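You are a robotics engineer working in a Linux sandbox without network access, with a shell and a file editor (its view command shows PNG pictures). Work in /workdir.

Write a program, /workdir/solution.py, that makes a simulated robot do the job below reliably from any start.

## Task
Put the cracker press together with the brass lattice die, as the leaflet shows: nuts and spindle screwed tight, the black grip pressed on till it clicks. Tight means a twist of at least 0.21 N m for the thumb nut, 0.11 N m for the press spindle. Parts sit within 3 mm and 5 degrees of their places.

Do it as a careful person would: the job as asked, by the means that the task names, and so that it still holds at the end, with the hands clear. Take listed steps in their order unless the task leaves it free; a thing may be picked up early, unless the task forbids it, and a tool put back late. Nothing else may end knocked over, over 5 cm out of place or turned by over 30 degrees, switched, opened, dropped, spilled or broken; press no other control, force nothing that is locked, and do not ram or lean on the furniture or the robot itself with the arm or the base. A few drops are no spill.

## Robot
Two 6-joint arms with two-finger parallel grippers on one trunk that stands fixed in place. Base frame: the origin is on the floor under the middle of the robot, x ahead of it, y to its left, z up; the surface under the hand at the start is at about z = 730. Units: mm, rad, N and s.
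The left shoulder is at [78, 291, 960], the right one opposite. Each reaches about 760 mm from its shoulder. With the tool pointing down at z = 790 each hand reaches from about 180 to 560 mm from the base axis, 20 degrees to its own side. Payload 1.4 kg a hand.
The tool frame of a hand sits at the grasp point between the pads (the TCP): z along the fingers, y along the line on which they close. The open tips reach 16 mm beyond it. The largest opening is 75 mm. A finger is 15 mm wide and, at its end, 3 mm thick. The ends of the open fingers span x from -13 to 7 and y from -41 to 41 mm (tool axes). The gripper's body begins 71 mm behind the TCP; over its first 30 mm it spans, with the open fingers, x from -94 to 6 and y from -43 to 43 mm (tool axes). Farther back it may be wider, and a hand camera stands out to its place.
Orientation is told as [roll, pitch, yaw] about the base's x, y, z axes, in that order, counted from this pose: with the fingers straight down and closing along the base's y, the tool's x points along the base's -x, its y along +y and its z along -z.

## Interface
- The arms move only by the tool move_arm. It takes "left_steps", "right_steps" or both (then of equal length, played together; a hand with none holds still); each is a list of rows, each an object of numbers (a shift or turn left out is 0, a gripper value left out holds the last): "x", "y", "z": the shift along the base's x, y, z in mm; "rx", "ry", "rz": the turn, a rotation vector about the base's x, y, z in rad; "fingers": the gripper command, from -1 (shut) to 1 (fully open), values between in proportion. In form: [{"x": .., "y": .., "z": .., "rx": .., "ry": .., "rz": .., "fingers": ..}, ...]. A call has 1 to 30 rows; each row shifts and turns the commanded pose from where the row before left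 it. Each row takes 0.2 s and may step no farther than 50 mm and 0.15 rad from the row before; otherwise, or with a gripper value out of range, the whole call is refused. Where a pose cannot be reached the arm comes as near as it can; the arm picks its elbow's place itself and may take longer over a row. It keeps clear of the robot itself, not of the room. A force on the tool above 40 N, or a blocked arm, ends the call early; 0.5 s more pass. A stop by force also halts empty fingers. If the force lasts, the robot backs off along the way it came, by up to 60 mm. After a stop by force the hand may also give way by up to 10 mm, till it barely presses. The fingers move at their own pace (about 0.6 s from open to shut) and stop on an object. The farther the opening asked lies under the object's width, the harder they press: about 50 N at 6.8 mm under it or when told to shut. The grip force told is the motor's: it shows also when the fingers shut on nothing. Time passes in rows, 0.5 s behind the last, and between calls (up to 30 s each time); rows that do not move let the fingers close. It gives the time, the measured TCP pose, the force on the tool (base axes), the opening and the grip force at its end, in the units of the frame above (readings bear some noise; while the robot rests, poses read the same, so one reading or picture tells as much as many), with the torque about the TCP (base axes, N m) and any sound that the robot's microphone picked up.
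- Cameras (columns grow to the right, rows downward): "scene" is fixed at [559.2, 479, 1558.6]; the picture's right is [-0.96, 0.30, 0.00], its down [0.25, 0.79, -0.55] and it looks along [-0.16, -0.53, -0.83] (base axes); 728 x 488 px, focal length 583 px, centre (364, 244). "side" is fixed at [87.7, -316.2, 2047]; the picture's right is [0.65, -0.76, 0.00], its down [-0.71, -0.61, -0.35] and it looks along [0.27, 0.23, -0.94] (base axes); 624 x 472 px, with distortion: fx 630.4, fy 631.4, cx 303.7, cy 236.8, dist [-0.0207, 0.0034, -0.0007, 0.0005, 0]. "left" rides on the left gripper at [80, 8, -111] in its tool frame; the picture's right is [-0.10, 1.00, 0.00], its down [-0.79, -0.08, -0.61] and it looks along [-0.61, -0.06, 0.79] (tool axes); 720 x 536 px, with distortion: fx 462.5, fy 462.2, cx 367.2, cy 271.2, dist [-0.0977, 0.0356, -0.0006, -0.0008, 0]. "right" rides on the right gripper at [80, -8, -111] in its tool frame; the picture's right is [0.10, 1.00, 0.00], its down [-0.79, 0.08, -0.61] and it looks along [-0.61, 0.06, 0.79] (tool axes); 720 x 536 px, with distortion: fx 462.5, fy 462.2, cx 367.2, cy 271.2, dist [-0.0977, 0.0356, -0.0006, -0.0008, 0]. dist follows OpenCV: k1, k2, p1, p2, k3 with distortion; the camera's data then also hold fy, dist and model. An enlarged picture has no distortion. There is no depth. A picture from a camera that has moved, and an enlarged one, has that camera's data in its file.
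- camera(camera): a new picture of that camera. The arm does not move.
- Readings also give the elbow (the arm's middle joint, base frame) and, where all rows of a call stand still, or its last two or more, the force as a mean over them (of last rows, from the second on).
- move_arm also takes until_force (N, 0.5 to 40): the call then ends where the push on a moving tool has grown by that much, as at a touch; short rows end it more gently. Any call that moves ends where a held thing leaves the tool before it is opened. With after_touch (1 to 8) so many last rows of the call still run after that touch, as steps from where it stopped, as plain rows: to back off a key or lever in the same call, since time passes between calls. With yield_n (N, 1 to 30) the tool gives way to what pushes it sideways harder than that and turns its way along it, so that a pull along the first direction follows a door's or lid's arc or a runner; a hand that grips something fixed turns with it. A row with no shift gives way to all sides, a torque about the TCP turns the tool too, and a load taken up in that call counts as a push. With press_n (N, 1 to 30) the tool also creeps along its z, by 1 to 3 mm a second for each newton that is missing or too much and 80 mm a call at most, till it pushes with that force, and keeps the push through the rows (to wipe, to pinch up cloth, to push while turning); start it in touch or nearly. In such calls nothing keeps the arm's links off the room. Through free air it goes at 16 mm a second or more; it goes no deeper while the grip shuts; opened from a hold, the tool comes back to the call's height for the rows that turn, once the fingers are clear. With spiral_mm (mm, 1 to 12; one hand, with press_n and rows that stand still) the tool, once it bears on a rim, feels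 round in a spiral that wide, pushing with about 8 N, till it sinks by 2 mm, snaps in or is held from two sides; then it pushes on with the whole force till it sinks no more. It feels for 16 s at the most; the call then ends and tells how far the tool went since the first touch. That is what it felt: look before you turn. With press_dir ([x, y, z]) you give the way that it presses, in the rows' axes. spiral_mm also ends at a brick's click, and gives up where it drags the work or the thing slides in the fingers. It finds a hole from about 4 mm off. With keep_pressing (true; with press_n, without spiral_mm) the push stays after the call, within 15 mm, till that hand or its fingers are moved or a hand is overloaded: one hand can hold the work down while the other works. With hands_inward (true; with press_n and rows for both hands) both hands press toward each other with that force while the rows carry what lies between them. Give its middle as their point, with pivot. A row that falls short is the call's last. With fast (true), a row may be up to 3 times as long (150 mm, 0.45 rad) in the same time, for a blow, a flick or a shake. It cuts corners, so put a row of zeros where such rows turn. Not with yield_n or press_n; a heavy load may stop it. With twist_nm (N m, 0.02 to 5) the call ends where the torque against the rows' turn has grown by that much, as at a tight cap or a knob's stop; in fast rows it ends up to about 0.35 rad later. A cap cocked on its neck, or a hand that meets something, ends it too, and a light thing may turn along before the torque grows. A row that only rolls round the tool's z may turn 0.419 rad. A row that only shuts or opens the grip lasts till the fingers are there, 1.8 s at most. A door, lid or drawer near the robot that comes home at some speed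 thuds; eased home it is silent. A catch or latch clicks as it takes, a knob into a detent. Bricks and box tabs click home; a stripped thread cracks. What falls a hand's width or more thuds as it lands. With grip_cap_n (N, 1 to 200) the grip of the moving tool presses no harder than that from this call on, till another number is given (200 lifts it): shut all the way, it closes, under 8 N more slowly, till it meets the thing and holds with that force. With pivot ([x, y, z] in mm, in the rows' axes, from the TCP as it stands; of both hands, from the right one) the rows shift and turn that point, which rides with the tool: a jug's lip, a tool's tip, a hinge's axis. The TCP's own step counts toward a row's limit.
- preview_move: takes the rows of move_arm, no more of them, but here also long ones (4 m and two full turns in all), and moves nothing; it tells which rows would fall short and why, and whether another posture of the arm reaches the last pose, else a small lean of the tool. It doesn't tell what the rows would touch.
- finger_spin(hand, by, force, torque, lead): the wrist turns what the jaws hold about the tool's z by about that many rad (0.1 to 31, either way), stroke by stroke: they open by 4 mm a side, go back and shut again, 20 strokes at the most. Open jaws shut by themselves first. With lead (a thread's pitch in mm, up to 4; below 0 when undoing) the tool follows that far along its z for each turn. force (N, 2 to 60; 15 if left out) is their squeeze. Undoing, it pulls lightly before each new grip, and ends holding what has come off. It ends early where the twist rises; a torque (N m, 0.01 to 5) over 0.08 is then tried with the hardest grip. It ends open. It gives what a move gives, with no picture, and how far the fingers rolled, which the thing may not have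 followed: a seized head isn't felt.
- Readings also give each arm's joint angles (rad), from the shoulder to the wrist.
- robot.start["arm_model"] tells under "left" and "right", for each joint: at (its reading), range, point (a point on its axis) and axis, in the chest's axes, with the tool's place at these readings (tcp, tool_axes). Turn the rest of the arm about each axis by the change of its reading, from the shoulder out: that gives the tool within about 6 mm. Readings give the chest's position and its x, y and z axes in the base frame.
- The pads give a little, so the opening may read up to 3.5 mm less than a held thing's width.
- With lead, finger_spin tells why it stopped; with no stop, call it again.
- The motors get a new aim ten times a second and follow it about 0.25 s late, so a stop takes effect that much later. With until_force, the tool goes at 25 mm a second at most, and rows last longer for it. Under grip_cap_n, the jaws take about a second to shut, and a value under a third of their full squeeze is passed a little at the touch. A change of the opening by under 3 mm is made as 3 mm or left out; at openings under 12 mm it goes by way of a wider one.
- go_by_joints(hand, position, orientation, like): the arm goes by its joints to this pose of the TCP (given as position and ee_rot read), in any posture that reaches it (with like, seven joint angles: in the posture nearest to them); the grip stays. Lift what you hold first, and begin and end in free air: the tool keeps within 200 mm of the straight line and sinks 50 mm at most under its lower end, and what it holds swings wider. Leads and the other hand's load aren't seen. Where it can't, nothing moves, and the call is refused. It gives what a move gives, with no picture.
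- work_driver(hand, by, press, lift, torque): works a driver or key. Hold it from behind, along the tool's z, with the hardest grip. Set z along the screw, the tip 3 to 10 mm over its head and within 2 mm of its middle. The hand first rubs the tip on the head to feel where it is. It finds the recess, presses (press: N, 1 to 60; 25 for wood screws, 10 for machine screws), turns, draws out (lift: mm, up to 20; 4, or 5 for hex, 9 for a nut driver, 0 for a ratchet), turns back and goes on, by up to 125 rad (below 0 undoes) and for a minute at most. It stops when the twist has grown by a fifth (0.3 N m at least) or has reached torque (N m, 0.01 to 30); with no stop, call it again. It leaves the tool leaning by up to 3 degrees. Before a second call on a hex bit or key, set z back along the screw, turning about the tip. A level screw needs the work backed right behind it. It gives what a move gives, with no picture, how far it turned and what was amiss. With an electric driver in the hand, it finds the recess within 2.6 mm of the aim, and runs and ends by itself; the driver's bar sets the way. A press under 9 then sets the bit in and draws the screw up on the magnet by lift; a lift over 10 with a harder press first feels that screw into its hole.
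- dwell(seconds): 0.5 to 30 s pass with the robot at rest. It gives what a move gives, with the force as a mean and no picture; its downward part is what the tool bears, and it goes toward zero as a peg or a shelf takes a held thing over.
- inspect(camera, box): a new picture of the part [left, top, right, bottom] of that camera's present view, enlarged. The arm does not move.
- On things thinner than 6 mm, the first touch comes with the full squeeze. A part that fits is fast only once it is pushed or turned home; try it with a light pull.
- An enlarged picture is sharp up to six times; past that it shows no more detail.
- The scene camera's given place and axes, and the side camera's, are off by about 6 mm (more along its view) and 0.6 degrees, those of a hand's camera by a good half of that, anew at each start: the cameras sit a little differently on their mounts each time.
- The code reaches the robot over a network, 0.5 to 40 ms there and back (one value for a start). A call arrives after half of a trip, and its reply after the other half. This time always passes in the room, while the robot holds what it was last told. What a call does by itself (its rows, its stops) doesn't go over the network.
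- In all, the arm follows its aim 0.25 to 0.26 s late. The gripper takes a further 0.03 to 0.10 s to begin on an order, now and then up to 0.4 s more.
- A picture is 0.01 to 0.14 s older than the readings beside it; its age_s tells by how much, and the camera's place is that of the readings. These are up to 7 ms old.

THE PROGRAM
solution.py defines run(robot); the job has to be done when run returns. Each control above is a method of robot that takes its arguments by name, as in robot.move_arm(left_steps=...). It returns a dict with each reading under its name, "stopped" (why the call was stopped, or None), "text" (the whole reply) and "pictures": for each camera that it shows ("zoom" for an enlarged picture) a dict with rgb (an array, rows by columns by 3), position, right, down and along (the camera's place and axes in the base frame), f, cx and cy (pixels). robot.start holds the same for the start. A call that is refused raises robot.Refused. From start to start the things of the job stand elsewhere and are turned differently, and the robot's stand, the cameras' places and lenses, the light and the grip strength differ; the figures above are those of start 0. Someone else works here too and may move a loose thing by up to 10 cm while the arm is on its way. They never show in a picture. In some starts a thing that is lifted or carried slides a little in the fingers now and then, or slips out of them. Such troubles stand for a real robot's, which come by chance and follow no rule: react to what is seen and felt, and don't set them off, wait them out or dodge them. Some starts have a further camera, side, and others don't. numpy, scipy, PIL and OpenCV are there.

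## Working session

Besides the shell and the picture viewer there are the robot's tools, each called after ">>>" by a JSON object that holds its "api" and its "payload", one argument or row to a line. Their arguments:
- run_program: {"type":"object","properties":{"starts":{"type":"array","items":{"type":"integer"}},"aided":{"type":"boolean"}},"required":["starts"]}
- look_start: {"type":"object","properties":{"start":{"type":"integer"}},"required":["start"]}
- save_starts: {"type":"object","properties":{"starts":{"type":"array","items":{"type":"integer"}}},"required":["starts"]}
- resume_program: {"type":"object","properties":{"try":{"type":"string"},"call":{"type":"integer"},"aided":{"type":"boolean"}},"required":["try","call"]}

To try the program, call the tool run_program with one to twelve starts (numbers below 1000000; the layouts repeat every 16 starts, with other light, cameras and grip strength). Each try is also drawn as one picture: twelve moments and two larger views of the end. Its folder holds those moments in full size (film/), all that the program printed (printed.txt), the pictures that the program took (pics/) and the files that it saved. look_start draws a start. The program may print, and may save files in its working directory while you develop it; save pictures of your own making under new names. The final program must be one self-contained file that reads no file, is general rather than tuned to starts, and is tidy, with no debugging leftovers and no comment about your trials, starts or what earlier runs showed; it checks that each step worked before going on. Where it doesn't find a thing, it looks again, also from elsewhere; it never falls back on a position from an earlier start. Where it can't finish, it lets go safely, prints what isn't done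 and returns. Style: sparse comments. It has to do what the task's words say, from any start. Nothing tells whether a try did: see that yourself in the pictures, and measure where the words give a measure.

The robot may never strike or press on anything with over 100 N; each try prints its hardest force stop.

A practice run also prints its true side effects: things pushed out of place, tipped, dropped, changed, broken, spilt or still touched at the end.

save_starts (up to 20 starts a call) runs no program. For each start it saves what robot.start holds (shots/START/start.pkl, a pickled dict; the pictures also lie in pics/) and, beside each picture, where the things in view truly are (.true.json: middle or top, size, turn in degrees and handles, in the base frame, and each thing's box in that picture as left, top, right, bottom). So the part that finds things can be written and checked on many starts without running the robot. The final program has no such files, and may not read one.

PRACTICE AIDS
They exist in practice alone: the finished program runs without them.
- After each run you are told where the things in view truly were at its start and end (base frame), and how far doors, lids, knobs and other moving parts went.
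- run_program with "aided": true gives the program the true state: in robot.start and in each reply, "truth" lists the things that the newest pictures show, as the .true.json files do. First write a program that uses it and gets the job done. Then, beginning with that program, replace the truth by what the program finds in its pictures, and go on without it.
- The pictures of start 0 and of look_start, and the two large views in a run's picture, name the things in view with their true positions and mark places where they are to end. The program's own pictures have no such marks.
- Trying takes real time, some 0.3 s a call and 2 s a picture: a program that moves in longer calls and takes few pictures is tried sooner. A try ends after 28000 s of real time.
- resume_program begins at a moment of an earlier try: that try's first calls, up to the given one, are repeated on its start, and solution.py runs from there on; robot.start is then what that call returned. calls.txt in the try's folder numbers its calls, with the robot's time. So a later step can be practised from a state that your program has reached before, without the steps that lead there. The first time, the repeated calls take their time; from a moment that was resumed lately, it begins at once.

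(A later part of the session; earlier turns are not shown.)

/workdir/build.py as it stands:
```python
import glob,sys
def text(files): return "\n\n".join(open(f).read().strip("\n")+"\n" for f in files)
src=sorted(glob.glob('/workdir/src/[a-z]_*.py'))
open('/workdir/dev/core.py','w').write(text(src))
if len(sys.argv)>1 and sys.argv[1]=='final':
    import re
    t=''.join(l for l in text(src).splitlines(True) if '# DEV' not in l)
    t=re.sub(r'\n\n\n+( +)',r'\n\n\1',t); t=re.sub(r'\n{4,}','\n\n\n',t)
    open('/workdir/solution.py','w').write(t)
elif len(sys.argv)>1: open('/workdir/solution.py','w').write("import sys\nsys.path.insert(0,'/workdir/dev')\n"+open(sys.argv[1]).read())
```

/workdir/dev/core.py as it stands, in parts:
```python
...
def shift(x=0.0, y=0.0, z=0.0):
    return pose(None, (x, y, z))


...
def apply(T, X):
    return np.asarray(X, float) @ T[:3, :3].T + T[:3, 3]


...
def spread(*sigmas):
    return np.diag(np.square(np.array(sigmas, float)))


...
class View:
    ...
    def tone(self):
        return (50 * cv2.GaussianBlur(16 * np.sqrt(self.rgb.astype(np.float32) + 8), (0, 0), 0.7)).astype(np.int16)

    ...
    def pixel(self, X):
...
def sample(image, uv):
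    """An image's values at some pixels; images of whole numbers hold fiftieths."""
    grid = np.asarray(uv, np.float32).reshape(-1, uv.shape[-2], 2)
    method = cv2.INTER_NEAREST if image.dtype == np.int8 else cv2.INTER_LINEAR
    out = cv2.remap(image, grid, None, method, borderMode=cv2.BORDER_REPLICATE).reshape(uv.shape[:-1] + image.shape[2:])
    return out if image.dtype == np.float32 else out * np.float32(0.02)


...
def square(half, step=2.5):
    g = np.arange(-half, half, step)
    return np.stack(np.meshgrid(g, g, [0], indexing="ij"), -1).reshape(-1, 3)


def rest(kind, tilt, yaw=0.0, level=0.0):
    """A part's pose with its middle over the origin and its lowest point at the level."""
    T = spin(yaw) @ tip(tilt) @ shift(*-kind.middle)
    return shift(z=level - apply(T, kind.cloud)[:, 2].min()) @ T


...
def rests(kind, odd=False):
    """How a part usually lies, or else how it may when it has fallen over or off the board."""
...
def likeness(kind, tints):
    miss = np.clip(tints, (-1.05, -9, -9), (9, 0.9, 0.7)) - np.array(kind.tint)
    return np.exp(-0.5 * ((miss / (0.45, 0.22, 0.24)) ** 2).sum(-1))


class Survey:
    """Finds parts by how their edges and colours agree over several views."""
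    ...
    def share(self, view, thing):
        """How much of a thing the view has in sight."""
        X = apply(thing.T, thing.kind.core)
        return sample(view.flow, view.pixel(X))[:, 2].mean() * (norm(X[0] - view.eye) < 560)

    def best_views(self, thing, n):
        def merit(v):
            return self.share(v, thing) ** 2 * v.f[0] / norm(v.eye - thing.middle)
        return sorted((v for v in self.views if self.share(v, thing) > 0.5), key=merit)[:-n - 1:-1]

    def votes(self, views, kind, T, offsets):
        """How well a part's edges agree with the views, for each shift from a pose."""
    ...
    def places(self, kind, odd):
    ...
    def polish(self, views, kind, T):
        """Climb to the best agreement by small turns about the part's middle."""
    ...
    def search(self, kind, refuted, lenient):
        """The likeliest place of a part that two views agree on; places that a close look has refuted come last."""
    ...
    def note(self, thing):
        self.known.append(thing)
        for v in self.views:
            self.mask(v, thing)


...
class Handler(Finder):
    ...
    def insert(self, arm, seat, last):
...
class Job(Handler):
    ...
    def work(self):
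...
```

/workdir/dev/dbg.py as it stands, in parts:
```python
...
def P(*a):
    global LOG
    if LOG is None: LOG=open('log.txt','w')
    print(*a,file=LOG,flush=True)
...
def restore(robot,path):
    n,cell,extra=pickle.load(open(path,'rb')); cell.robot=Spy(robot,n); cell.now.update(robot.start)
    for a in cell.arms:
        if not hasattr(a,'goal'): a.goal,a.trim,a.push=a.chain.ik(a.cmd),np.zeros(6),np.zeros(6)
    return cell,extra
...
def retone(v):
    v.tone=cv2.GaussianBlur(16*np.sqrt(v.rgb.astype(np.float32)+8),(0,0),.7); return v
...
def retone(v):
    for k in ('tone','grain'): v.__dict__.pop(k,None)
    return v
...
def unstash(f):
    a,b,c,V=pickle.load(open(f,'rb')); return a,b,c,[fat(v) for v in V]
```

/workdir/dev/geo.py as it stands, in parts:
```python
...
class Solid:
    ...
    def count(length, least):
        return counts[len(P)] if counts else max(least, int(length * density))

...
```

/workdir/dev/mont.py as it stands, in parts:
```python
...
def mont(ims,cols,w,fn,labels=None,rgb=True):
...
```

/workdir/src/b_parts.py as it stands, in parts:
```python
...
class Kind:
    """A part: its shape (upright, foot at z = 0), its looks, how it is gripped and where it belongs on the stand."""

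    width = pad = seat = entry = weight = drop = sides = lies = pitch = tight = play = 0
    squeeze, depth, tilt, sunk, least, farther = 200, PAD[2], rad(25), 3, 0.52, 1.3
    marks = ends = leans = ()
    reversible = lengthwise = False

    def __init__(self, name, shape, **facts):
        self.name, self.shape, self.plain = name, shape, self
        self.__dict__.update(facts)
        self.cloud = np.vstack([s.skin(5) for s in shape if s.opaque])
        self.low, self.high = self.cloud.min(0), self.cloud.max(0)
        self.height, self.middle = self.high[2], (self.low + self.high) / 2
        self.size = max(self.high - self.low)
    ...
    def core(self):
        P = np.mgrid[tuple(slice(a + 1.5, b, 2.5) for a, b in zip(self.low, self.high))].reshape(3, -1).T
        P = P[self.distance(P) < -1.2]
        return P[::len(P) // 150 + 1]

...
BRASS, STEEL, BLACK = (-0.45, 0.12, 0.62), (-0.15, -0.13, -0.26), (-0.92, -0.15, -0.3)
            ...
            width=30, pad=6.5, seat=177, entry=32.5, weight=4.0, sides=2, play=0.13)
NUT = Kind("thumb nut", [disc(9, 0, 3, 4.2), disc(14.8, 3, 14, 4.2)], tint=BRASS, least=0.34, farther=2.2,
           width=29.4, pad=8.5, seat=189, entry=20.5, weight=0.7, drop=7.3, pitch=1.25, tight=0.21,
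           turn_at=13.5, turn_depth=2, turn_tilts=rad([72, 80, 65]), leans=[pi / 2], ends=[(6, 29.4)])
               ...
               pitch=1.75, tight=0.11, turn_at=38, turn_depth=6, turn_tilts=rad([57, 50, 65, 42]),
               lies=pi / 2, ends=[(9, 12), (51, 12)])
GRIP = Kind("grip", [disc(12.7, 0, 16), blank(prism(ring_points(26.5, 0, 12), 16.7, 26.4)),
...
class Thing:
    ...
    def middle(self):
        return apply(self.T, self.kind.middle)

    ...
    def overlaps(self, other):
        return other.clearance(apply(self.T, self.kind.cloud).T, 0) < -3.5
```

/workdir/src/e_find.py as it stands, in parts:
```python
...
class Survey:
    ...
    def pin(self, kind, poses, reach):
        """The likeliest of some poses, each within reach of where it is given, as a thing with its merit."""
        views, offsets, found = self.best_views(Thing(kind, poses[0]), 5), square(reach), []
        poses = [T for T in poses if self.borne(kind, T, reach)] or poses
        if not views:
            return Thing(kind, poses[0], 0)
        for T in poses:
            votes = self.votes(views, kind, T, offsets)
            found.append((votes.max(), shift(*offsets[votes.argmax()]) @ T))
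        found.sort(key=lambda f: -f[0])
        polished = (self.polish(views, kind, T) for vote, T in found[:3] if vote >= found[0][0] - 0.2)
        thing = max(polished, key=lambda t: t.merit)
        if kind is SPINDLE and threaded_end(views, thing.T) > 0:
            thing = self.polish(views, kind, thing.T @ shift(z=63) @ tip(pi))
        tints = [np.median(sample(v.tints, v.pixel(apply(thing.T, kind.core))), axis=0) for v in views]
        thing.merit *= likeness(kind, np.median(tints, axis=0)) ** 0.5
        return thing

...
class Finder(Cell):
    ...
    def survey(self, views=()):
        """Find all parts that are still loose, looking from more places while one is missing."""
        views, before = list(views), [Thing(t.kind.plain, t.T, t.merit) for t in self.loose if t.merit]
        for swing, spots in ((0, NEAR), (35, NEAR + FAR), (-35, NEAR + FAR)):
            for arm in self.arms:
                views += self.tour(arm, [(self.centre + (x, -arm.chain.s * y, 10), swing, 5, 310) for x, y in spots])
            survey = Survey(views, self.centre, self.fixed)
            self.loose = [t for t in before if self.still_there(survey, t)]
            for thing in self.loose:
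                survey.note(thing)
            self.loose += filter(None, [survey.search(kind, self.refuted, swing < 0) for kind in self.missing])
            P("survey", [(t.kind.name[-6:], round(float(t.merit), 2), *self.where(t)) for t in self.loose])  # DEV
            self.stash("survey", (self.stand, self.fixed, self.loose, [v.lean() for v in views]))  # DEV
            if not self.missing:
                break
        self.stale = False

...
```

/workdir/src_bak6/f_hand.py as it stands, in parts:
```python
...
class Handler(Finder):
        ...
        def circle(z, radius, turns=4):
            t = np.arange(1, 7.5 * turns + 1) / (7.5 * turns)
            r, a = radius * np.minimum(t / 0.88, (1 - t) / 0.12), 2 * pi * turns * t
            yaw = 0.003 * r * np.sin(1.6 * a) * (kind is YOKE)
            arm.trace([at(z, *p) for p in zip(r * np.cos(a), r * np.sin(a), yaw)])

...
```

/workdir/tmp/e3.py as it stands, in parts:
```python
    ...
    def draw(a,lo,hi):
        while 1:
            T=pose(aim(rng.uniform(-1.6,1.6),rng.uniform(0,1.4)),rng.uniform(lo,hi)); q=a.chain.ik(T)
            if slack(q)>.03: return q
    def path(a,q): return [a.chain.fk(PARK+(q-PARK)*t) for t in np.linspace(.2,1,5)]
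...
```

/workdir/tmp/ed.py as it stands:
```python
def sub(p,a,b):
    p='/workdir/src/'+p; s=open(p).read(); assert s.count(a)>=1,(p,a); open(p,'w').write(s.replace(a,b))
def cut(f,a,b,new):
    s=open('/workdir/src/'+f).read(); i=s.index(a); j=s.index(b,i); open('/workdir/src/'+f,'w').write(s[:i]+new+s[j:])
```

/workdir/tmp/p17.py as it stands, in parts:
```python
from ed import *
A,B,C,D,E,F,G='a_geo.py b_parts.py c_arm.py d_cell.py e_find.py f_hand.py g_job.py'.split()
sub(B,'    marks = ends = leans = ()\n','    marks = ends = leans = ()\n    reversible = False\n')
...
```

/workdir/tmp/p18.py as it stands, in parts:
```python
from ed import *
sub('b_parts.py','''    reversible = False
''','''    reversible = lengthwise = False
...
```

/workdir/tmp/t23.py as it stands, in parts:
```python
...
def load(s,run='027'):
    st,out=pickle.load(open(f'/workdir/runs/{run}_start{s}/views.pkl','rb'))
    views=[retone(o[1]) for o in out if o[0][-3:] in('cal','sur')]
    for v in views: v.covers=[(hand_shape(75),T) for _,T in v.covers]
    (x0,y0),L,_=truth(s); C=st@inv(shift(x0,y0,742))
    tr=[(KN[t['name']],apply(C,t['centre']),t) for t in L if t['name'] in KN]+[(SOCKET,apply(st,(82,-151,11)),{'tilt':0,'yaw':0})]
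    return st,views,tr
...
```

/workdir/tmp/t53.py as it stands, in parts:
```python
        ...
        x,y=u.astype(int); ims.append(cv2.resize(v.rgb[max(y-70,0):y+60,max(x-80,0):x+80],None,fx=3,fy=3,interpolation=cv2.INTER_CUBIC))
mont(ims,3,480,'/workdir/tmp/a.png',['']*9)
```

```bash
cd /workdir/tmp; ls ../runs/063_start33/s*.pkl | xargs -n1 basename | tr '\n' ' '; grep -A8 "gap collar 0.0" ../runs/063_start32/log.txt | cut -c1-330; cat > t55.py <<'EOF'
from rp import *
st,fixed,loose,V=unstash(sys.argv[1]); c=st[:3,3]
S=Survey(V,c,fixed); th=Thing(NUT,shift(*c+(-150,-113,0))@rests(NUT)[0])
print(len(V),S.pin(NUT,[th.T],5).merit,[np.round(x-c)[:2].astype(int).tolist() for x in S.places(NUT,False)])
ims=[];lab=[]
for v in S.best_views(th,8):
    i=V.index(v); sc=fit([v],NUT.shape,th.T,spread(1.5,1.5,1,.02,.02,.03),(3,2,1.5,1))[1]
    print(i,round(v.anchored,2),round(S.share(v,th),2),round(norm(v.eye-th.middle)),round(sc,2),v.pixel(th.middle[None]).round())
    ims.append(draw(v,[(NUT.shape,th.T)],1,None,.8)); lab.append(i)
mont(ims,4,380,'/workdir/tmp/a.png',lab)
EOF
python3 t55.py $(ls ../runs/063_start33/s07*_survey.pkl | tail -1)
```

```text
s0040_survey.pkl s0074_survey.pkl s0077_examine.pkl s0108_examine.pkl s0143_examine.pkl s0177_examine.pkl s0207_examine.pkl s0239_examine.pkl s0282_survey.pkl s0288_examine.pkl s0321_survey.pkl s0327_examine.pkl s0368_survey.pkl s0402_survey.pkl s0436_survey.pkl s0438_examine.pkl s0513_examine.pkl s0726_survey.pkl s0760_survey.pkl s0794_survey.pkl s0830_survey.pkl s0864_survey.pkl s0898_survey.pkl s0934_survey.pkl s0941_examine.pkl s1291_examine.pkl s1316_survey.pkl s1350_survey.pkl s1384_survey.pkl s1420_survey.pkl s1454_survey.pkl s1488_survey.pkl s1524_survey.pkl s1558_survey.pkl s1592_survey.pkl s1628_survey.pkl s1662_survey.pkl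 s1696_survey.pkl s1732_survey.pkl s1766_survey.pkl s1800_survey.pkl s1836_survey.pkl s1870_survey.pkl s1876_examine.pkl s1900_survey.pkl s1906_examine.pkl   gap collar 0.0 38.6
TROUBLE the fingers missed the collar 180 245.7
survey [('ar die', 0.73, -133, 240, 17, 0), ('grip', 0.83, -82, -266, 15, 0), ('yoke', 0.94, -130, -9, 6, 0), ('socket', 0.8, 79, -150, 11, 0), ('mb nut', 0.78, 96, -34, 7, 0), ('pindle', 0.46, 110, -132, 14, 90), ('collar', 0.86, 107, 272, 8, 0)]
survey [('ar die', 0.73, -133, 241, 17, 0), ('grip', 0.83, -83, -266, 15, 0), ('yoke', 0.94, -131, -9, 6, 0), ('socket', 0.8, 79, -151, 11, 0), ('mb nut', 0.78, 96, -34, 7, 0), ('mb nut', 0.68, -161, -248, 7, 0), ('pindle', 0.46, 105, -136, 14, 90), ('collar', 0.66, 103, 271, 8, 0)]
examine collar 0.79 [103, 272, 8, 0] gone []
plan collar left 2.5 [35. 35.]
  seen collar 0.52 [-0.29  3.46 -2.91  0.18  0.44  0.07]
  at [-0.23  0.05 -0.47 -0.14 -0.04  0.03]
  seen collar 0.53 [-0.17 -1.18 -0.58  0.15 -0.06 -0.01]
40 0.24896294204962988 [[-150, -112], [75, -150]]
4 0.61 1.0 298 0.48 [[362.  83.]]
16 0.73 1.0 299 0.64 [[389.  95.]]
32 0.75 1.0 301 0.6 [[331.  99.]]
36 0.7 1.0 307 0.58 [[191.  56.]]
12 0.72 1.0 332 0.64 [[196. 149.]]
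5 0.77 1.0 340 0.6 [[601. 130.]]
8 0.77 1.0 363 0.59 [[ 52. 129.]]
28 0.73 1.0 373 0.65 [[328. 269.]]
```

View /workdir/tmp/a.png

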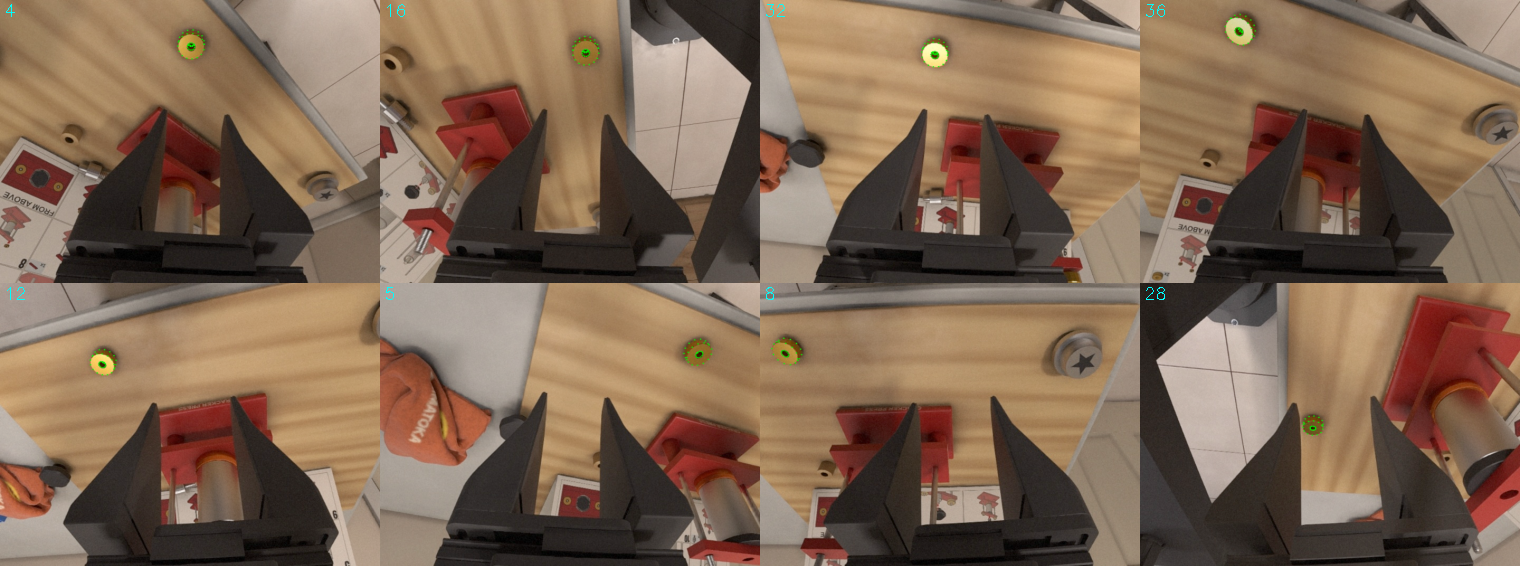

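```bash
cd /workdir/tmp; cat > t56.py <<'EOF'
from rp import *
ims=[];lab=[]
for f,n in (('s0794_survey',0),('s1291_examine',4),('s1876_examine',4),('s1384_survey',8)):
    st,fixed,loose,V=unstash(f'/workdir/runs/063_start33/{f}.pkl'); c=st[:3,3]
    S=Survey(V,c,[t for t in fixed if n==8 or t.kind is not LEAFLET])
    if not n:
        th=Thing(NUT,shift(*c+(-150,-113,0))@rests(NUT)[0])
        for v in S.best_views(th,8): print(np.median(sample(v.tints,v.pixel(apply(th.T,NUT.core))),axis=0).round(2))
        continue
    th=Thing(SPINDLE,shift(*c+(132,-80,0))@rest(SPINDLE,pi/2,rad(104)))
    bv=S.best_views(th,5); t=S.polish(bv,SPINDLE,th.T); p=S.pin(SPINDLE,[th.T],8)
    print(f,len(V),len(bv),'polish',round(t.merit,2),(t.middle-c).round(),t.T[:3,2].round(2),'pin',round(p.merit,2),(p.middle-c).round(),p.T[:3,2].round(2),'vote',S.votes(bv,SPINDLE,t.T,square(1,1)).max())
    for v in (V if n==4 else S.best_views(th,n)):
        sc=fit([v],SPINDLE.shape,t.T,spread(1.5,1.5,1,.02,.02,.03),(3,2,1.5,1),[(t.kind.shape,t.T) for t in fixed if t.kind is not LEAFLET])[1]
        print('  ',V.index(v),round(v.anchored,2),round(S.share(v,th),2),round(norm(v.eye-th.middle)),round(sc,2),np.median(sample(v.tints,v.pixel(apply(t.T,SPINDLE.core))),axis=0).round(2))
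        x,y=v.pixel(th.middle[None])[0].astype(int); im=draw(v,[(SPINDLE.shape,t.T)],2,None,.8)
        ims.append(im[max(2*y-130,0):2*y+130,max(2*x-170,0):2*x+170]); lab.append(f[:7]+str(V.index(v)))
mont(ims,4,380,'/workdir/tmp/a.png',lab)
EOF
python3 t56.py
```

```text
[0.12 0.04 0.58]
[-0.14  0.06  0.6 ]
[ 0.6  -0.22  0.06]
[ 0.64 -0.22  0.06]
[ 0.4  -0.02  0.44]
[-0.36  0.1   0.68]
[0.06 0.04 0.58]
[-0.58  0.08  0.66]
s1291_examine 3 3 polish 0.28 [128. -87.  14.] [-0.09  1.    0.  ] pin 0.28 [129. -81.  14.] [ 0.26 -0.97 -0.  ] vote 0.3405711899942427
   0 0.44 1.0 280 0.28 [-0.22 -0.06 -0.28]
   1 0.57 1.0 277 0.24 [-0.46  0.01 -0.06]
   2 0.63 1.0 345 0.24 [-0.48  0.   -0.05]
s1876_examine 3 3 polish 0.35 [129. -80.  14.] [-0.02  1.    0.  ] pin 0.36 [130. -82.  14.] [ 0.44 -0.9  -0.  ] vote 0.36546228536918984
   0 0.49 1.0 276 0.27 [-0.25 -0.09 -0.28]
   1 0.51 1.0 274 0.34 [-0.42 -0.02 -0.24]
   2 0.52 1.0 272 0.34 [-0.44  0.   -0.1 ]
s1384_survey 40 5 polish 0.35 [130. -86.  14.] [-0.26  0.97  0.  ] pin 0.3 [130. -81.  14.] [ 0.26 -0.97 -0.  ] vote 0.34889461220921697
   19 0.72 1.0 320 0.35 [-0.58  0.02 -0.06]
   7 0.7 1.0 322 0.26 [-0.4   0.   -0.06]
   23 0.58 1.0 329 0.36 [-0.52  0.02 -0.06]
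   34 0.62 1.0 354 0.35 [-0.44  0.   -0.1 ]
   6 0.71 1.0 393 0.34 [-0.64  0.04 -0.06]
   35 0.67 1.0 395 0.41 [-0.48  0.   -0.06]
   16 0.56 0.99 425 0.47 [-0.56  0.02 -0.1 ]
   31 0.47 1.0 440 0.32 [-0.5  -0.06 -0.2 ]
```

View /workdir/tmp/a.png

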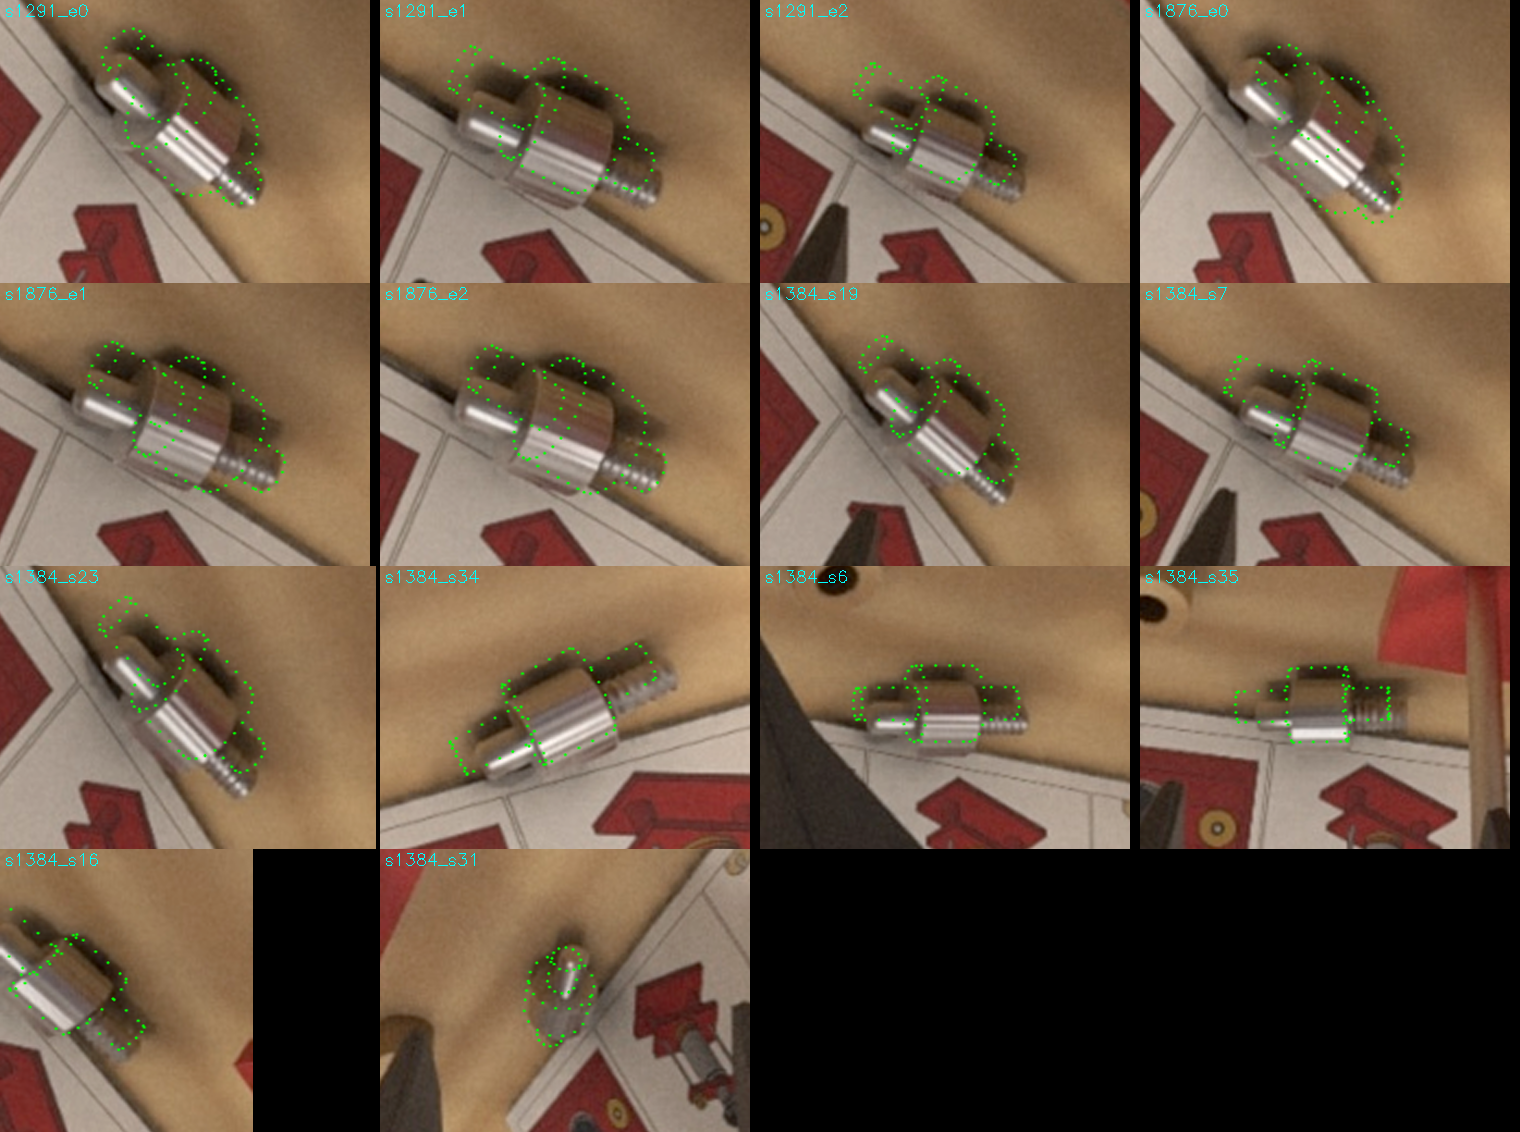

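```bash
cd /workdir/tmp; cat > t57.py <<'EOF'
from rp import *
def cands(S,kind,odds,truths):
    out=[]
    for odd in odds:
        poses=rests(kind)+rests(kind,True)*odd
        for place in S.places(kind,odd):
            L=core.likeness; core.likeness=lambda k,t:np.ones(np.shape(t)[:-1])
            th=S.pin(kind,[shift(*place)@T for T in poses],6 if len(poses)==1 else .45*kind.size); core.likeness=L
            if len(S.best_views(th,2))<2 or any(th.overlaps(t) for t in S.known): continue
            tints=[sample(v.tints,v.pixel(apply(th.T,kind.core))) for v in S.best_views(th,5)]
            true=any(norm(th.middle-p)<12 for p in truths)
            out.append((kind.name,odd,true,th.merit*(.85 if odd else 1),(th.middle-S.centre).round(),tints))
    return out
for f in sys.argv[1:]:
    st,fixed,loose,V=unstash(f); c=st[:3,3]; S=Survey([retone(v) for v in V],c,fixed); R=[]
    extra={'063_start33/s0[4-9]':(135,-81,14),'063_start33/s1':(135,-81,14),'sv129':(135,-80,14),'sv144':(131,-120,14)}
    import re
    for k in list(Counter(PARTS)-Counter(t.kind.plain for t in fixed)):
        mine=[t for t in loose if t.kind.plain is k]; tr=[t.middle for t in mine]
        if k is SPINDLE: tr=next(([c+p] for e,p in extra.items() if re.search(e,f)),tr)
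        if k is NUT and '063_start33' in f: tr+=[c+(-150,-113,7)]
        R+=cands(S,k,(False,True) if k in (NUT,SPINDLE) else (False,),tr)
        if 'sv1' in f and k not in (SPINDLE,): [S.search(k,(),False) for _ in range(PARTS.count(k))]
        for t in mine: S.note(t)
    pickle.dump(R,open('/workdir/tmp/c57/'+f.split('runs/')[-1].replace('/','_'),'wb'))
EOF
mkdir -p c57; (ls ../runs/{057,047}_*/s0040_survey.pkl ../runs/063_start33/s{0436,0726,0794,1316,1384,1488,1870}_survey.pkl ../runs/063_start3[26]/s0[23]*_survey.pkl ../runs/062_start129/s{0*,1012,1128,1268}_survey.pkl ../runs/061*/s*_survey.pkl; echo sv129_1440.pkl sv144_385.pkl) 2>/dev/null | xargs -P 2 -n 3 timeout 570 python3 t57.py; ls c57 | wc -l
```

```text
41
```

```bash
cd /workdir/tmp; cat > t58.py <<'EOF'
from rp import *
K={k.name:k for k in PARTS}
D=[(os.path.basename(f),r) for f in sorted(glob.glob('c57/*')) for r in pickle.load(open(f,'rb'))]
def old(k,T): return likeness(k,np.median([np.median(t,axis=0) for t in T],axis=0))**.5
def viewq(q): return lambda k,T: np.percentile([likeness(k,np.median(t,axis=0)) for t in T],q)**.5
def pix(p,q): return lambda k,T: np.percentile([np.percentile(likeness(k,t),p) for t in T],q)**.5
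F={'old':old,'v75':viewq(75),'max(old,v75)':lambda k,T:max(old(k,T),viewq(75)(k,T)),'p75/50':pix(75,50),'p75/75':pix(75,75),'p90/50':pix(90,50)}
for name,k in K.items():
    print(name,k.least)
    for fn,f in F.items():
        tr={}; fa=[]
        for file,(n,odd,true,m,p,T) in D:
            if n!=name: continue
            s=m*f(k,T)
            if true: key=(file,*(p//40)[:2]) if k is NUT else file; tr[key]=max(tr.get(key,0),s)
            else: fa.append((round(float(s),2),file[:12],p[:2].astype(int).tolist(),odd))
        t=np.sort(list(tr.values())); fa.sort(reverse=True)
        if k in (NUT,SPINDLE) or fn in ('old','max(old,v75)','p75/50'): print('   %-13s'%fn,len(t),t[:7].round(2),round(np.median(t),2),'| false',[x[0] for x in fa[:8]],fa[0][1:] if fa else '')
T=[np.median([np.median(t,axis=0) for t in r[5]],axis=0) for f,r in D if r[0]=='spindle' and r[2] and not r[1]]
print(np.percentile(T,[5,25,50,75,95],axis=0).round(2))
EOF
python3 t58.py
```

```text
barrel 0.52
   old           20 [0.68 0.73 0.74 0.74 0.75 0.76 0.76] 0.78 | false [0.26, 0.26, 0.25, 0.23, 0.23, 0.22, 0.21, 0.2] ('057_start1_s', [-174, 148], False)
   max(old,v75)  20 [0.69 0.73 0.74 0.75 0.75 0.76 0.76] 0.78 | false [0.27, 0.27, 0.26, 0.24, 0.24, 0.23, 0.23, 0.23] ('057_start3_s', [-173, 125], False)
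   p75/50        20 [0.67 0.72 0.72 0.73 0.73 0.74 0.76] 0.77 | false [0.24, 0.23, 0.23, 0.21, 0.21, 0.2, 0.2, 0.19] ('047_start65_', [-174, 148], False)
sealing ring 0.52
   old           20 [0.91 0.94 0.94 0.94 0.95 0.95 0.97] 0.98 | false [0.15, 0.14, 0.14, 0.14, 0.14, 0.13, 0.13, 0.12] ('047_start87_', [-41, 241], False)
   max(old,v75)  20 [0.94 0.94 0.95 0.97 0.97 0.97 0.97] 1.0 | false [0.15, 0.15, 0.15, 0.14, 0.14, 0.14, 0.13, 0.13] ('057_start5_s', [-173, 105], False)
   p75/50        20 [0.87 0.92 0.92 0.93 0.94 0.94 0.94] 0.99 | false [0.17, 0.15, 0.15, 0.15, 0.15, 0.15, 0.14, 0.14] ('057_start6_s', [-1, 246], False)
piston 0.52
   old           20 [0.78 0.79 0.79 0.79 0.8  0.8  0.8 ] 0.82 | false [0.43, 0.31, 0.27, 0.27, 0.26, 0.26, 0.25, 0.24] ('047_start76_', [-133, 240], False)
   max(old,v75)  20 [0.78 0.79 0.79 0.8  0.8  0.8  0.81] 0.83 | false [0.43, 0.33, 0.29, 0.29, 0.27, 0.26, 0.26, 0.25] ('047_start76_', [-133, 240], False)
   p75/50        20 [0.75 0.76 0.77 0.77 0.78 0.78 0.78] 0.79 | false [0.32, 0.31, 0.29, 0.26, 0.26, 0.25, 0.25, 0.25] ('047_start76_', [-133, 240], False)
collar 0.52
   old           22 [0.76 0.76 0.76 0.77 0.77 0.77 0.78] 0.8 | false [0.41, 0.39, 0.38, 0.38, 0.37, 0.37, 0.37, 0.37] ('057_start2_s', [-135, 241], False)
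   max(old,v75)  22 [0.76 0.76 0.77 0.77 0.78 0.78 0.78] 0.8 | false [0.42, 0.41, 0.4, 0.39, 0.39, 0.39, 0.37, 0.37] ('057_start2_s', [-135, 241], False)
   p75/50        22 [0.75 0.76 0.77 0.77 0.77 0.77 0.78] 0.8 | false [0.48, 0.45, 0.45, 0.44, 0.43, 0.43, 0.42, 0.42] ('057_start2_s', [-135, 241], False)
lattice die 0.52
   old           20 [0.64 0.64 0.65 0.66 0.67 0.68 0.68] 0.72 | false [0.03, 0.03, 0.03, 0.02, 0.02, 0.02, 0.02, 0.02] ('057_start5_s', [-135, 240], False)
   max(old,v75)  20 [0.65 0.67 0.68 0.68 0.68 0.68 0.69] 0.72 | false [0.03, 0.03, 0.03, 0.03, 0.03, 0.03, 0.03, 0.03] ('057_start5_s', [-135, 240], False)
   p75/50        20 [0.6  0.62 0.62 0.62 0.63 0.64 0.64] 0.66 | false [0.05, 0.05, 0.05, 0.05, 0.05, 0.05, 0.05, 0.05] ('057_start4_s', [-137, 240], False)
star die 0.52
   old           38 [0.61 0.64 0.64 0.66 0.66 0.67 0.67] 0.71 | false [0.81, 0.78, 0.3, 0.3, 0.29, 0.28, 0.24, 0.24] ('sv129_1440.p', [-135, 240], False)
   max(old,v75)  38 [0.62 0.64 0.64 0.66 0.66 0.67 0.67] 0.71 | false [0.81, 0.79, 0.34, 0.33, 0.31, 0.31, 0.25, 0.25] ('sv129_1440.p', [-135, 240], False)
   p75/50        38 [0.63 0.64 0.64 0.64 0.65 0.65 0.65] 0.69 | false [0.77, 0.74, 0.32, 0.32, 0.31, 0.3, 0.26, 0.26] ('sv144_385.pk', [-135, 240], False)
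grip 0.5
   old           36 [0.67 0.71 0.72 0.73 0.73 0.74 0.76] 0.81 | false [0.84, 0.84, 0.15, 0.14, 0.12, 0.12, 0.12, 0.1] ('sv144_385.pk', [-81, -266], False)
   max(old,v75)  36 [0.67 0.71 0.73 0.73 0.74 0.74 0.76] 0.81 | false [0.86, 0.84, 0.17, 0.15, 0.14, 0.14, 0.13, 0.11] ('sv144_385.pk', [-81, -266], False)
   p75/50        36 [0.65 0.69 0.71 0.72 0.72 0.73 0.75] 0.81 | false [0.87, 0.84, 0.16, 0.15, 0.15, 0.14, 0.13, 0.12] ('sv144_385.pk', [-81, -266], False)
yoke 0.52
   old           24 [0.84 0.84 0.86 0.86 0.87 0.88 0.9 ] 0.94 | false [0.99, 0.42] ('047_start72_', [88, -3], False)
   max(old,v75)  24 [0.84 0.84 0.86 0.86 0.88 0.91 0.92] 0.95 | false [0.99, 0.76] ('047_start72_', [88, -3], False)
   p75/50        24 [0.83 0.83 0.83 0.84 0.86 0.87 0.88] 0.91 | false [0.97, 0.69] ('047_start72_', [88, -3], False)
socket 0.52
   old           39 [0.64 0.66 0.68 0.68 0.69 0.7  0.7 ] 0.73 | false [0.75, 0.73, 0.32, 0.31, 0.31, 0.3, 0.26, 0.25] ('sv129_1440.p', [80, -150], False)
   max(old,v75)  39 [0.64 0.68 0.7  0.7  0.7  0.7  0.71] 0.74 | false [0.75, 0.73, 0.32, 0.31, 0.31, 0.3, 0.28, 0.27] ('sv129_1440.p', [80, -150], False)
   p75/50        39 [0.56 0.62 0.64 0.65 0.66 0.66 0.66] 0.68 | false [0.7, 0.66, 0.32, 0.31, 0.29, 0.27, 0.27, 0.27] ('sv129_1440.p', [80, -150], False)
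thumb nut 0.34
   old           50 [0.23 0.24 0.25 0.44 0.48 0.53 0.55] 0.69 | false [0.79, 0.68, 0.48, 0.41, 0.27, 0.21, 0.21, 0.2] ('sv144_385.pk', [97, -34], False)
   v75           50 [0.44 0.49 0.55 0.55 0.55 0.56 0.58] 0.71 | false [0.79, 0.68, 0.51, 0.43, 0.3, 0.26, 0.22, 0.21] ('sv144_385.pk', [97, -34], False)
   max(old,v75)  50 [0.44 0.49 0.55 0.55 0.55 0.56 0.58] 0.71 | false [0.79, 0.68, 0.51, 0.43, 0.3, 0.26, 0.22, 0.21] ('sv144_385.pk', [97, -34], False)
   p75/50        50 [0.3  0.33 0.43 0.48 0.51 0.53 0.55] 0.68 | false [0.79, 0.67, 0.54, 0.45, 0.33, 0.27, 0.26, 0.24] ('sv144_385.pk', [97, -34], False)
   p75/75        50 [0.44 0.54 0.55 0.55 0.57 0.58 0.59] 0.71 | false [0.79, 0.67, 0.54, 0.46, 0.39, 0.28, 0.28, 0.25] ('sv144_385.pk', [97, -34], False)
   p90/50        50 [0.46 0.52 0.53 0.54 0.6  0.61 0.62] 0.71 | false [0.79, 0.68, 0.58, 0.56, 0.37, 0.29, 0.29, 0.29] ('sv144_385.pk', [97, -34], False)
spindle 0.3
   old           37 [0.24 0.24 0.26 0.28 0.3  0.3  0.34] 0.46 | false [0.46, 0.29, 0.28, 0.27, 0.27, 0.26, 0.26, 0.26] ('063_start32_', [2, 333], True)
   v75           37 [0.24 0.26 0.28 0.3  0.3  0.3  0.36] 0.47 | false [0.46, 0.29, 0.28, 0.27, 0.27, 0.27, 0.26, 0.26] ('063_start32_', [2, 333], True)
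   max(old,v75)  37 [0.24 0.26 0.28 0.3  0.3  0.3  0.36] 0.47 | false [0.46, 0.29, 0.29, 0.28, 0.27, 0.27, 0.26, 0.26] ('063_start32_', [2, 333], True)
   p75/50        37 [0.26 0.26 0.29 0.31 0.35 0.35 0.36] 0.45 | false [0.46, 0.29, 0.27, 0.27, 0.26, 0.26, 0.26, 0.26] ('063_start32_', [2, 333], True)
   p75/75        37 [0.27 0.28 0.29 0.36 0.36 0.37 0.38] 0.45 | false [0.46, 0.29, 0.28, 0.27, 0.27, 0.26, 0.26, 0.26] ('063_start32_', [2, 333], True)
   p90/50        37 [0.28 0.29 0.3  0.39 0.4  0.4  0.41] 0.47 | false [0.46, 0.29, 0.27, 0.27, 0.27, 0.27, 0.27, 0.27] ('063_start32_', [2, 333], True)
[[-0.54 -0.14 -0.29]
 [-0.43 -0.12 -0.28]
 [-0.32 -0.1  -0.24]
 [-0.24 -0.06 -0.22]
 [-0.08  0.01 -0.09]]
```

```bash
cd /workdir/tmp; cat > t59.py <<'EOF'
from rp import *
K={k.name:k for k in PARTS}
D=[(os.path.basename(f),r) for f in sorted(glob.glob('c57/*')) for r in pickle.load(open(f,'rb'))]
def old(k,T): return likeness(k,np.median([np.median(t,axis=0) for t in T],axis=0))**.5
f=lambda k,T: np.median([np.percentile(likeness(k,t),90) for t in T])**.5
ims=[];lab=[]
for k in (NUT,SPINDLE):
    fa=sorted([(round(m*f(k,T),2),round(m*old(k,T),2),file,p.tolist(),odd) for file,(n,odd,true,m,p,T) in D if n==k.name and not true and 'sv144' not in file],reverse=True)[:6]
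    for s,o,file,p,odd in fa:
        print(k.name,s,o,file,p,odd)
        path='/workdir/runs/'+file.replace('_s0','/s0').replace('_s1','/s1') if 'sv' not in file else file
        st,fixed,loose,V=unstash(path); X=st[:3,3]+p
        v=min((v for v in V if (abs(v.pixel(X[None])[0]-(360,180))<(300,130)).all()),key=lambda v:norm(v.eye-X),default=V[0]); x,y=v.pixel(X[None])[0].astype(int)
        im=v.rgb.copy(); cv2.circle(im,(int(x),int(y)),30,(0,255,0),1); ims.append(im[max(y-90,0):y+90,max(x-120,0):x+120]); lab.append(f'{k.name} {s}')
    tr={}
    for file,(n,odd,true,m,p,T) in D:
        if n==k.name and true: tr[file]=max(tr.get(file,(0,)),(round(m*f(k,T),2),round(m*old(k,T),2),round(m,2),p.tolist()))
    print(*sorted((v,k) for k,v in tr.items())[:8],sep='\n')
mont(ims,6,250,'/workdir/tmp/a.png',lab)
EOF
python3 t59.py | sed 's/np.float64//g; s/np.float32//g'
```

```text
thumb nut 0.37 0.2 063_start32_s0205_survey.pkl [-160.0, -249.0, 7.0] False
thumb nut 0.29 0.27 057_start3_s0040_survey.pkl [63.0, -414.0, 4.0] True
thumb nut 0.29 0.21 063_start33_s0726_survey.pkl [64.0, -410.0, 12.0] True
thumb nut 0.29 0.08 063_start33_s0436_survey.pkl [55.0, -410.0, 7.0] True
thumb nut 0.26 0.2 057_start1_s0040_survey.pkl [71.0, -413.0, 4.0] True
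thumb nut 0.25 0.21 057_start6_s0040_survey.pkl [68.0, -413.0, 4.0] True
(((0.6), (0.53), (0.63), [-10.0, -321.0, -5.0]), '047_start76_s0040_survey.pkl')
(((0.63), (0.25), (0.78), [-150.0, -113.0, 7.0]), '063_start33_s0794_survey.pkl')
(((0.66), (0.24), (0.77), [-150.0, -113.0, 7.0]), '063_start33_s0436_survey.pkl')
(((0.69), (0.69), (0.72), [-190.0, -249.0, 7.0]), '057_start6_s0040_survey.pkl')
(((0.7), (0.63), (0.78), [-100.0, -88.0, 7.0]), '047_start78_s0040_survey.pkl')
(((0.71), (0.71), (0.74), [97.0, -33.0, 7.0]), '057_start0_s0040_survey.pkl')
(((0.71), (0.71), (0.75), [122.0, -247.0, 7.0]), '057_start5_s0040_survey.pkl')
(((0.71), (0.75), (0.76), [-119.0, -260.0, 7.0]), '047_start66_s0040_survey.pkl')
spindle 0.46 0.46 063_start32_s0334_survey.pkl [2.0, 333.0, 14.0] True
spindle 0.29 0.28 061_start129_s0964_survey.pkl [-202.0, -208.0, 2.0] True
spindle 0.27 0.27 063_start32_s0239_survey.pkl [-217.0, 209.0, 2.0] True
spindle 0.27 0.27 057_start0_s0040_survey.pkl [-217.0, -233.0, 14.0] False
spindle 0.27 0.26 047_start76_s0040_survey.pkl [-217.0, -231.0, 2.0] True
spindle 0.27 0.25 047_start65_s0040_survey.pkl [-203.0, -208.0, 2.0] True
(((0.28), (0.24), (0.31), [132.0, -84.0, 14.0]), '063_start33_s1316_survey.pkl')
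(((0.29), (0.24), (0.31), [127.0, -88.0, 14.0]), '063_start33_s0436_survey.pkl')
(((0.3), (0.3), (0.31), [-204.0, -202.0, 14.0]), '062_start129_s1268_survey.pkl')
(((0.39), (0.37), (0.41), [108.0, -135.0, 14.0]), '063_start32_s0205_survey.pkl')
(((0.4), (0.28), (0.43), [125.0, -84.0, 14.0]), '063_start33_s0794_survey.pkl')
(((0.4), (0.37), (0.4), [-144.0, -79.0, 14.0]), '061_start129_s1034_survey.pkl')
(((0.41), (0.26), (0.45), [129.0, -80.0, 14.0]), '063_start33_s1384_survey.pkl')
(((0.41), (0.3), (0.44), [125.0, -83.0, 14.0]), '063_start33_s0726_survey.pkl')
```

View /workdir/tmp/a.png

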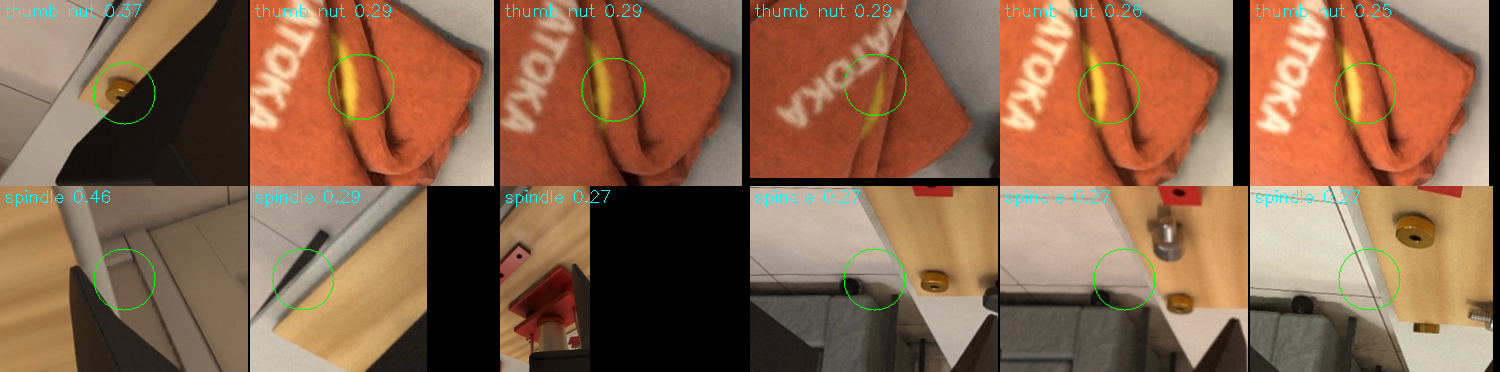

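```bash
cd /workdir/tmp; python3 - <<'EOF'
from ed import *
sub('b_parts.py','reversible = lengthwise = False','reversible = lengthwise = shiny = False')
sub('b_parts.py','tint=BRASS, least=0.34, farther=2.2,\n           width=29.4,','tint=BRASS, least=0.34, farther=2.2,\n           shiny=True, width=29.4,')
sub('b_parts.py','lies=pi / 2, ends=[(9, 12), (51, 12)])','lies=pi / 2, ends=[(9, 12), (51, 12)], shiny=True)')
sub('e_find.py','''        tints = [np.median(sample(v.tints, v.pixel(apply(thing.T, kind.core))), axis=0) for v in views]
        thing.merit *= likeness(kind, np.median(tints, axis=0)) ** 0.5
''','''        tints = np.array([sample(v.tints, v.pixel(apply(thing.T, kind.core))) for v in views])
        if kind.shiny:  # most of it mirrors lamps and surroundings
            thing.merit *= np.median(np.percentile(likeness(kind, tints), 90, axis=1)) ** 0.5
        else:
            thing.merit *= likeness(kind, np.median(np.median(tints, axis=1), axis=0)) ** 0.5
''')
sub('e_find.py','''        views, before = list(views), [Thing(t.kind.plain, t.T, t.merit) for t in self.loose if t.merit]
''','''        views, before, found = list(views), [Thing(t.kind.plain, t.T, t.merit) for t in self.loose if t.merit], []
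''')
sub('e_find.py','''for kind in self.missing])
''','''for kind in self.missing])
            for thing in found:
                if thing.kind in self.missing and not any(map(thing.overlaps, self.things)):
                    self.loose.append(thing)
            found = self.loose
''')
EOF
cd ..; python3 build.py; grep -n "def survey" -A24 src/e_find.py; grep "CHECKPOINT 15" runs/063_start33/log.txt; cat > solution.py <<'EOF'
import sys
sys.path.insert(0,'/workdir/dev')
import os; os.environ['OPENBLAS_NUM_THREADS']='1'
from dbg import *
import traceback
def run(robot):
    cv2.setNumThreads(1); job,_=restore(robot,'/workdir/runs/063_start33/ck_15.pkl'); job.skip=15
    try: job.work()
    except Exception: P(traceback.format_exc()); print("error")
    P('END',job.robot.n,job.now['time_s'],time.process_time())
EOF
```

```text
324:    def survey(self, views=()):
325-        """Find all parts that are still loose, looking from more places while one is missing."""
326-        views, before, found = list(views), [Thing(t.kind.plain, t.T, t.merit) for t in self.loose if t.merit], []
327-        for swing, spots in ((0, NEAR), (35, NEAR + FAR), (-35, NEAR + FAR)):
328-            for arm in self.arms:
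329-                views += self.tour(arm, [(self.centre + (x, -arm.chain.s * y, 10), swing, 5, 310) for x, y in spots])
330-            survey = Survey(views, self.centre, self.fixed)
331-            self.loose = [t for t in before if self.still_there(survey, t)]
332-            for thing in self.loose:
333-                survey.note(thing)
334-            self.loose += filter(None, [survey.search(kind, self.refuted, swing < 0) for kind in self.missing])
335-            for thing in found:
336-                if thing.kind in self.missing and not any(map(thing.overlaps, self.things)):
337-                    self.loose.append(thing)
338-            found = self.loose
339-            P("survey", [(t.kind.name[-6:], round(float(t.merit), 2), *self.where(t)) for t in self.loose])  # DEV
340-            self.stash("survey", (self.stand, self.fixed, self.loose, [v.lean() for v in views]))  # DEV
341-            if not self.missing:
342-                break
343-        self.stale = False
344-
345-    @staticmethod
346-    def still_there(survey, thing):
347-        if not survey.best_views(thing, 1):
348-            return True
CHECKPOINT 15 1285 t 2306.7
```

```bash
cd /workdir/tmp; python3 - <<'EOF'
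from ed import *
cut('e_find.py','''            self.loose += filter(None, [survey.search''','''            P("survey"''','''            new = list(filter(None, [survey.search(kind, self.refuted, swing < 0) for kind in self.missing]))
            self.loose, found = self.loose + new, new + found
''')
sub('e_find.py','''                break
        self.stale = False
''','''                break
        for thing in found:
            if thing.kind in self.missing and not any(map(thing.overlaps, self.things)):
                self.loose.append(thing)
        self.stale = False
''')
EOF
cd ..; python3 build.py; sed -n 324,346p src/e_find.py
```

```text
    def survey(self, views=()):
        """Find all parts that are still loose, looking from more places while one is missing."""
        views, before, found = list(views), [Thing(t.kind.plain, t.T, t.merit) for t in self.loose if t.merit], []
        for swing, spots in ((0, NEAR), (35, NEAR + FAR), (-35, NEAR + FAR)):
            for arm in self.arms:
                views += self.tour(arm, [(self.centre + (x, -arm.chain.s * y, 10), swing, 5, 310) for x, y in spots])
            survey = Survey(views, self.centre, self.fixed)
            self.loose = [t for t in before if self.still_there(survey, t)]
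            for thing in self.loose:
                survey.note(thing)
            new = list(filter(None, [survey.search(kind, self.refuted, swing < 0) for kind in self.missing]))
            self.loose, found = self.loose + new, new + found
            P("survey", [(t.kind.name[-6:], round(float(t.merit), 2), *self.where(t)) for t in self.loose])  # DEV
            self.stash("survey", (self.stand, self.fixed, self.loose, [v.lean() for v in views]))  # DEV
            if not self.missing:
                break
        for thing in found:
            if thing.kind in self.missing and not any(map(thing.overlaps, self.things)):
                self.loose.append(thing)
        self.stale = False

    @staticmethod
    def still_there(survey, thing):
```

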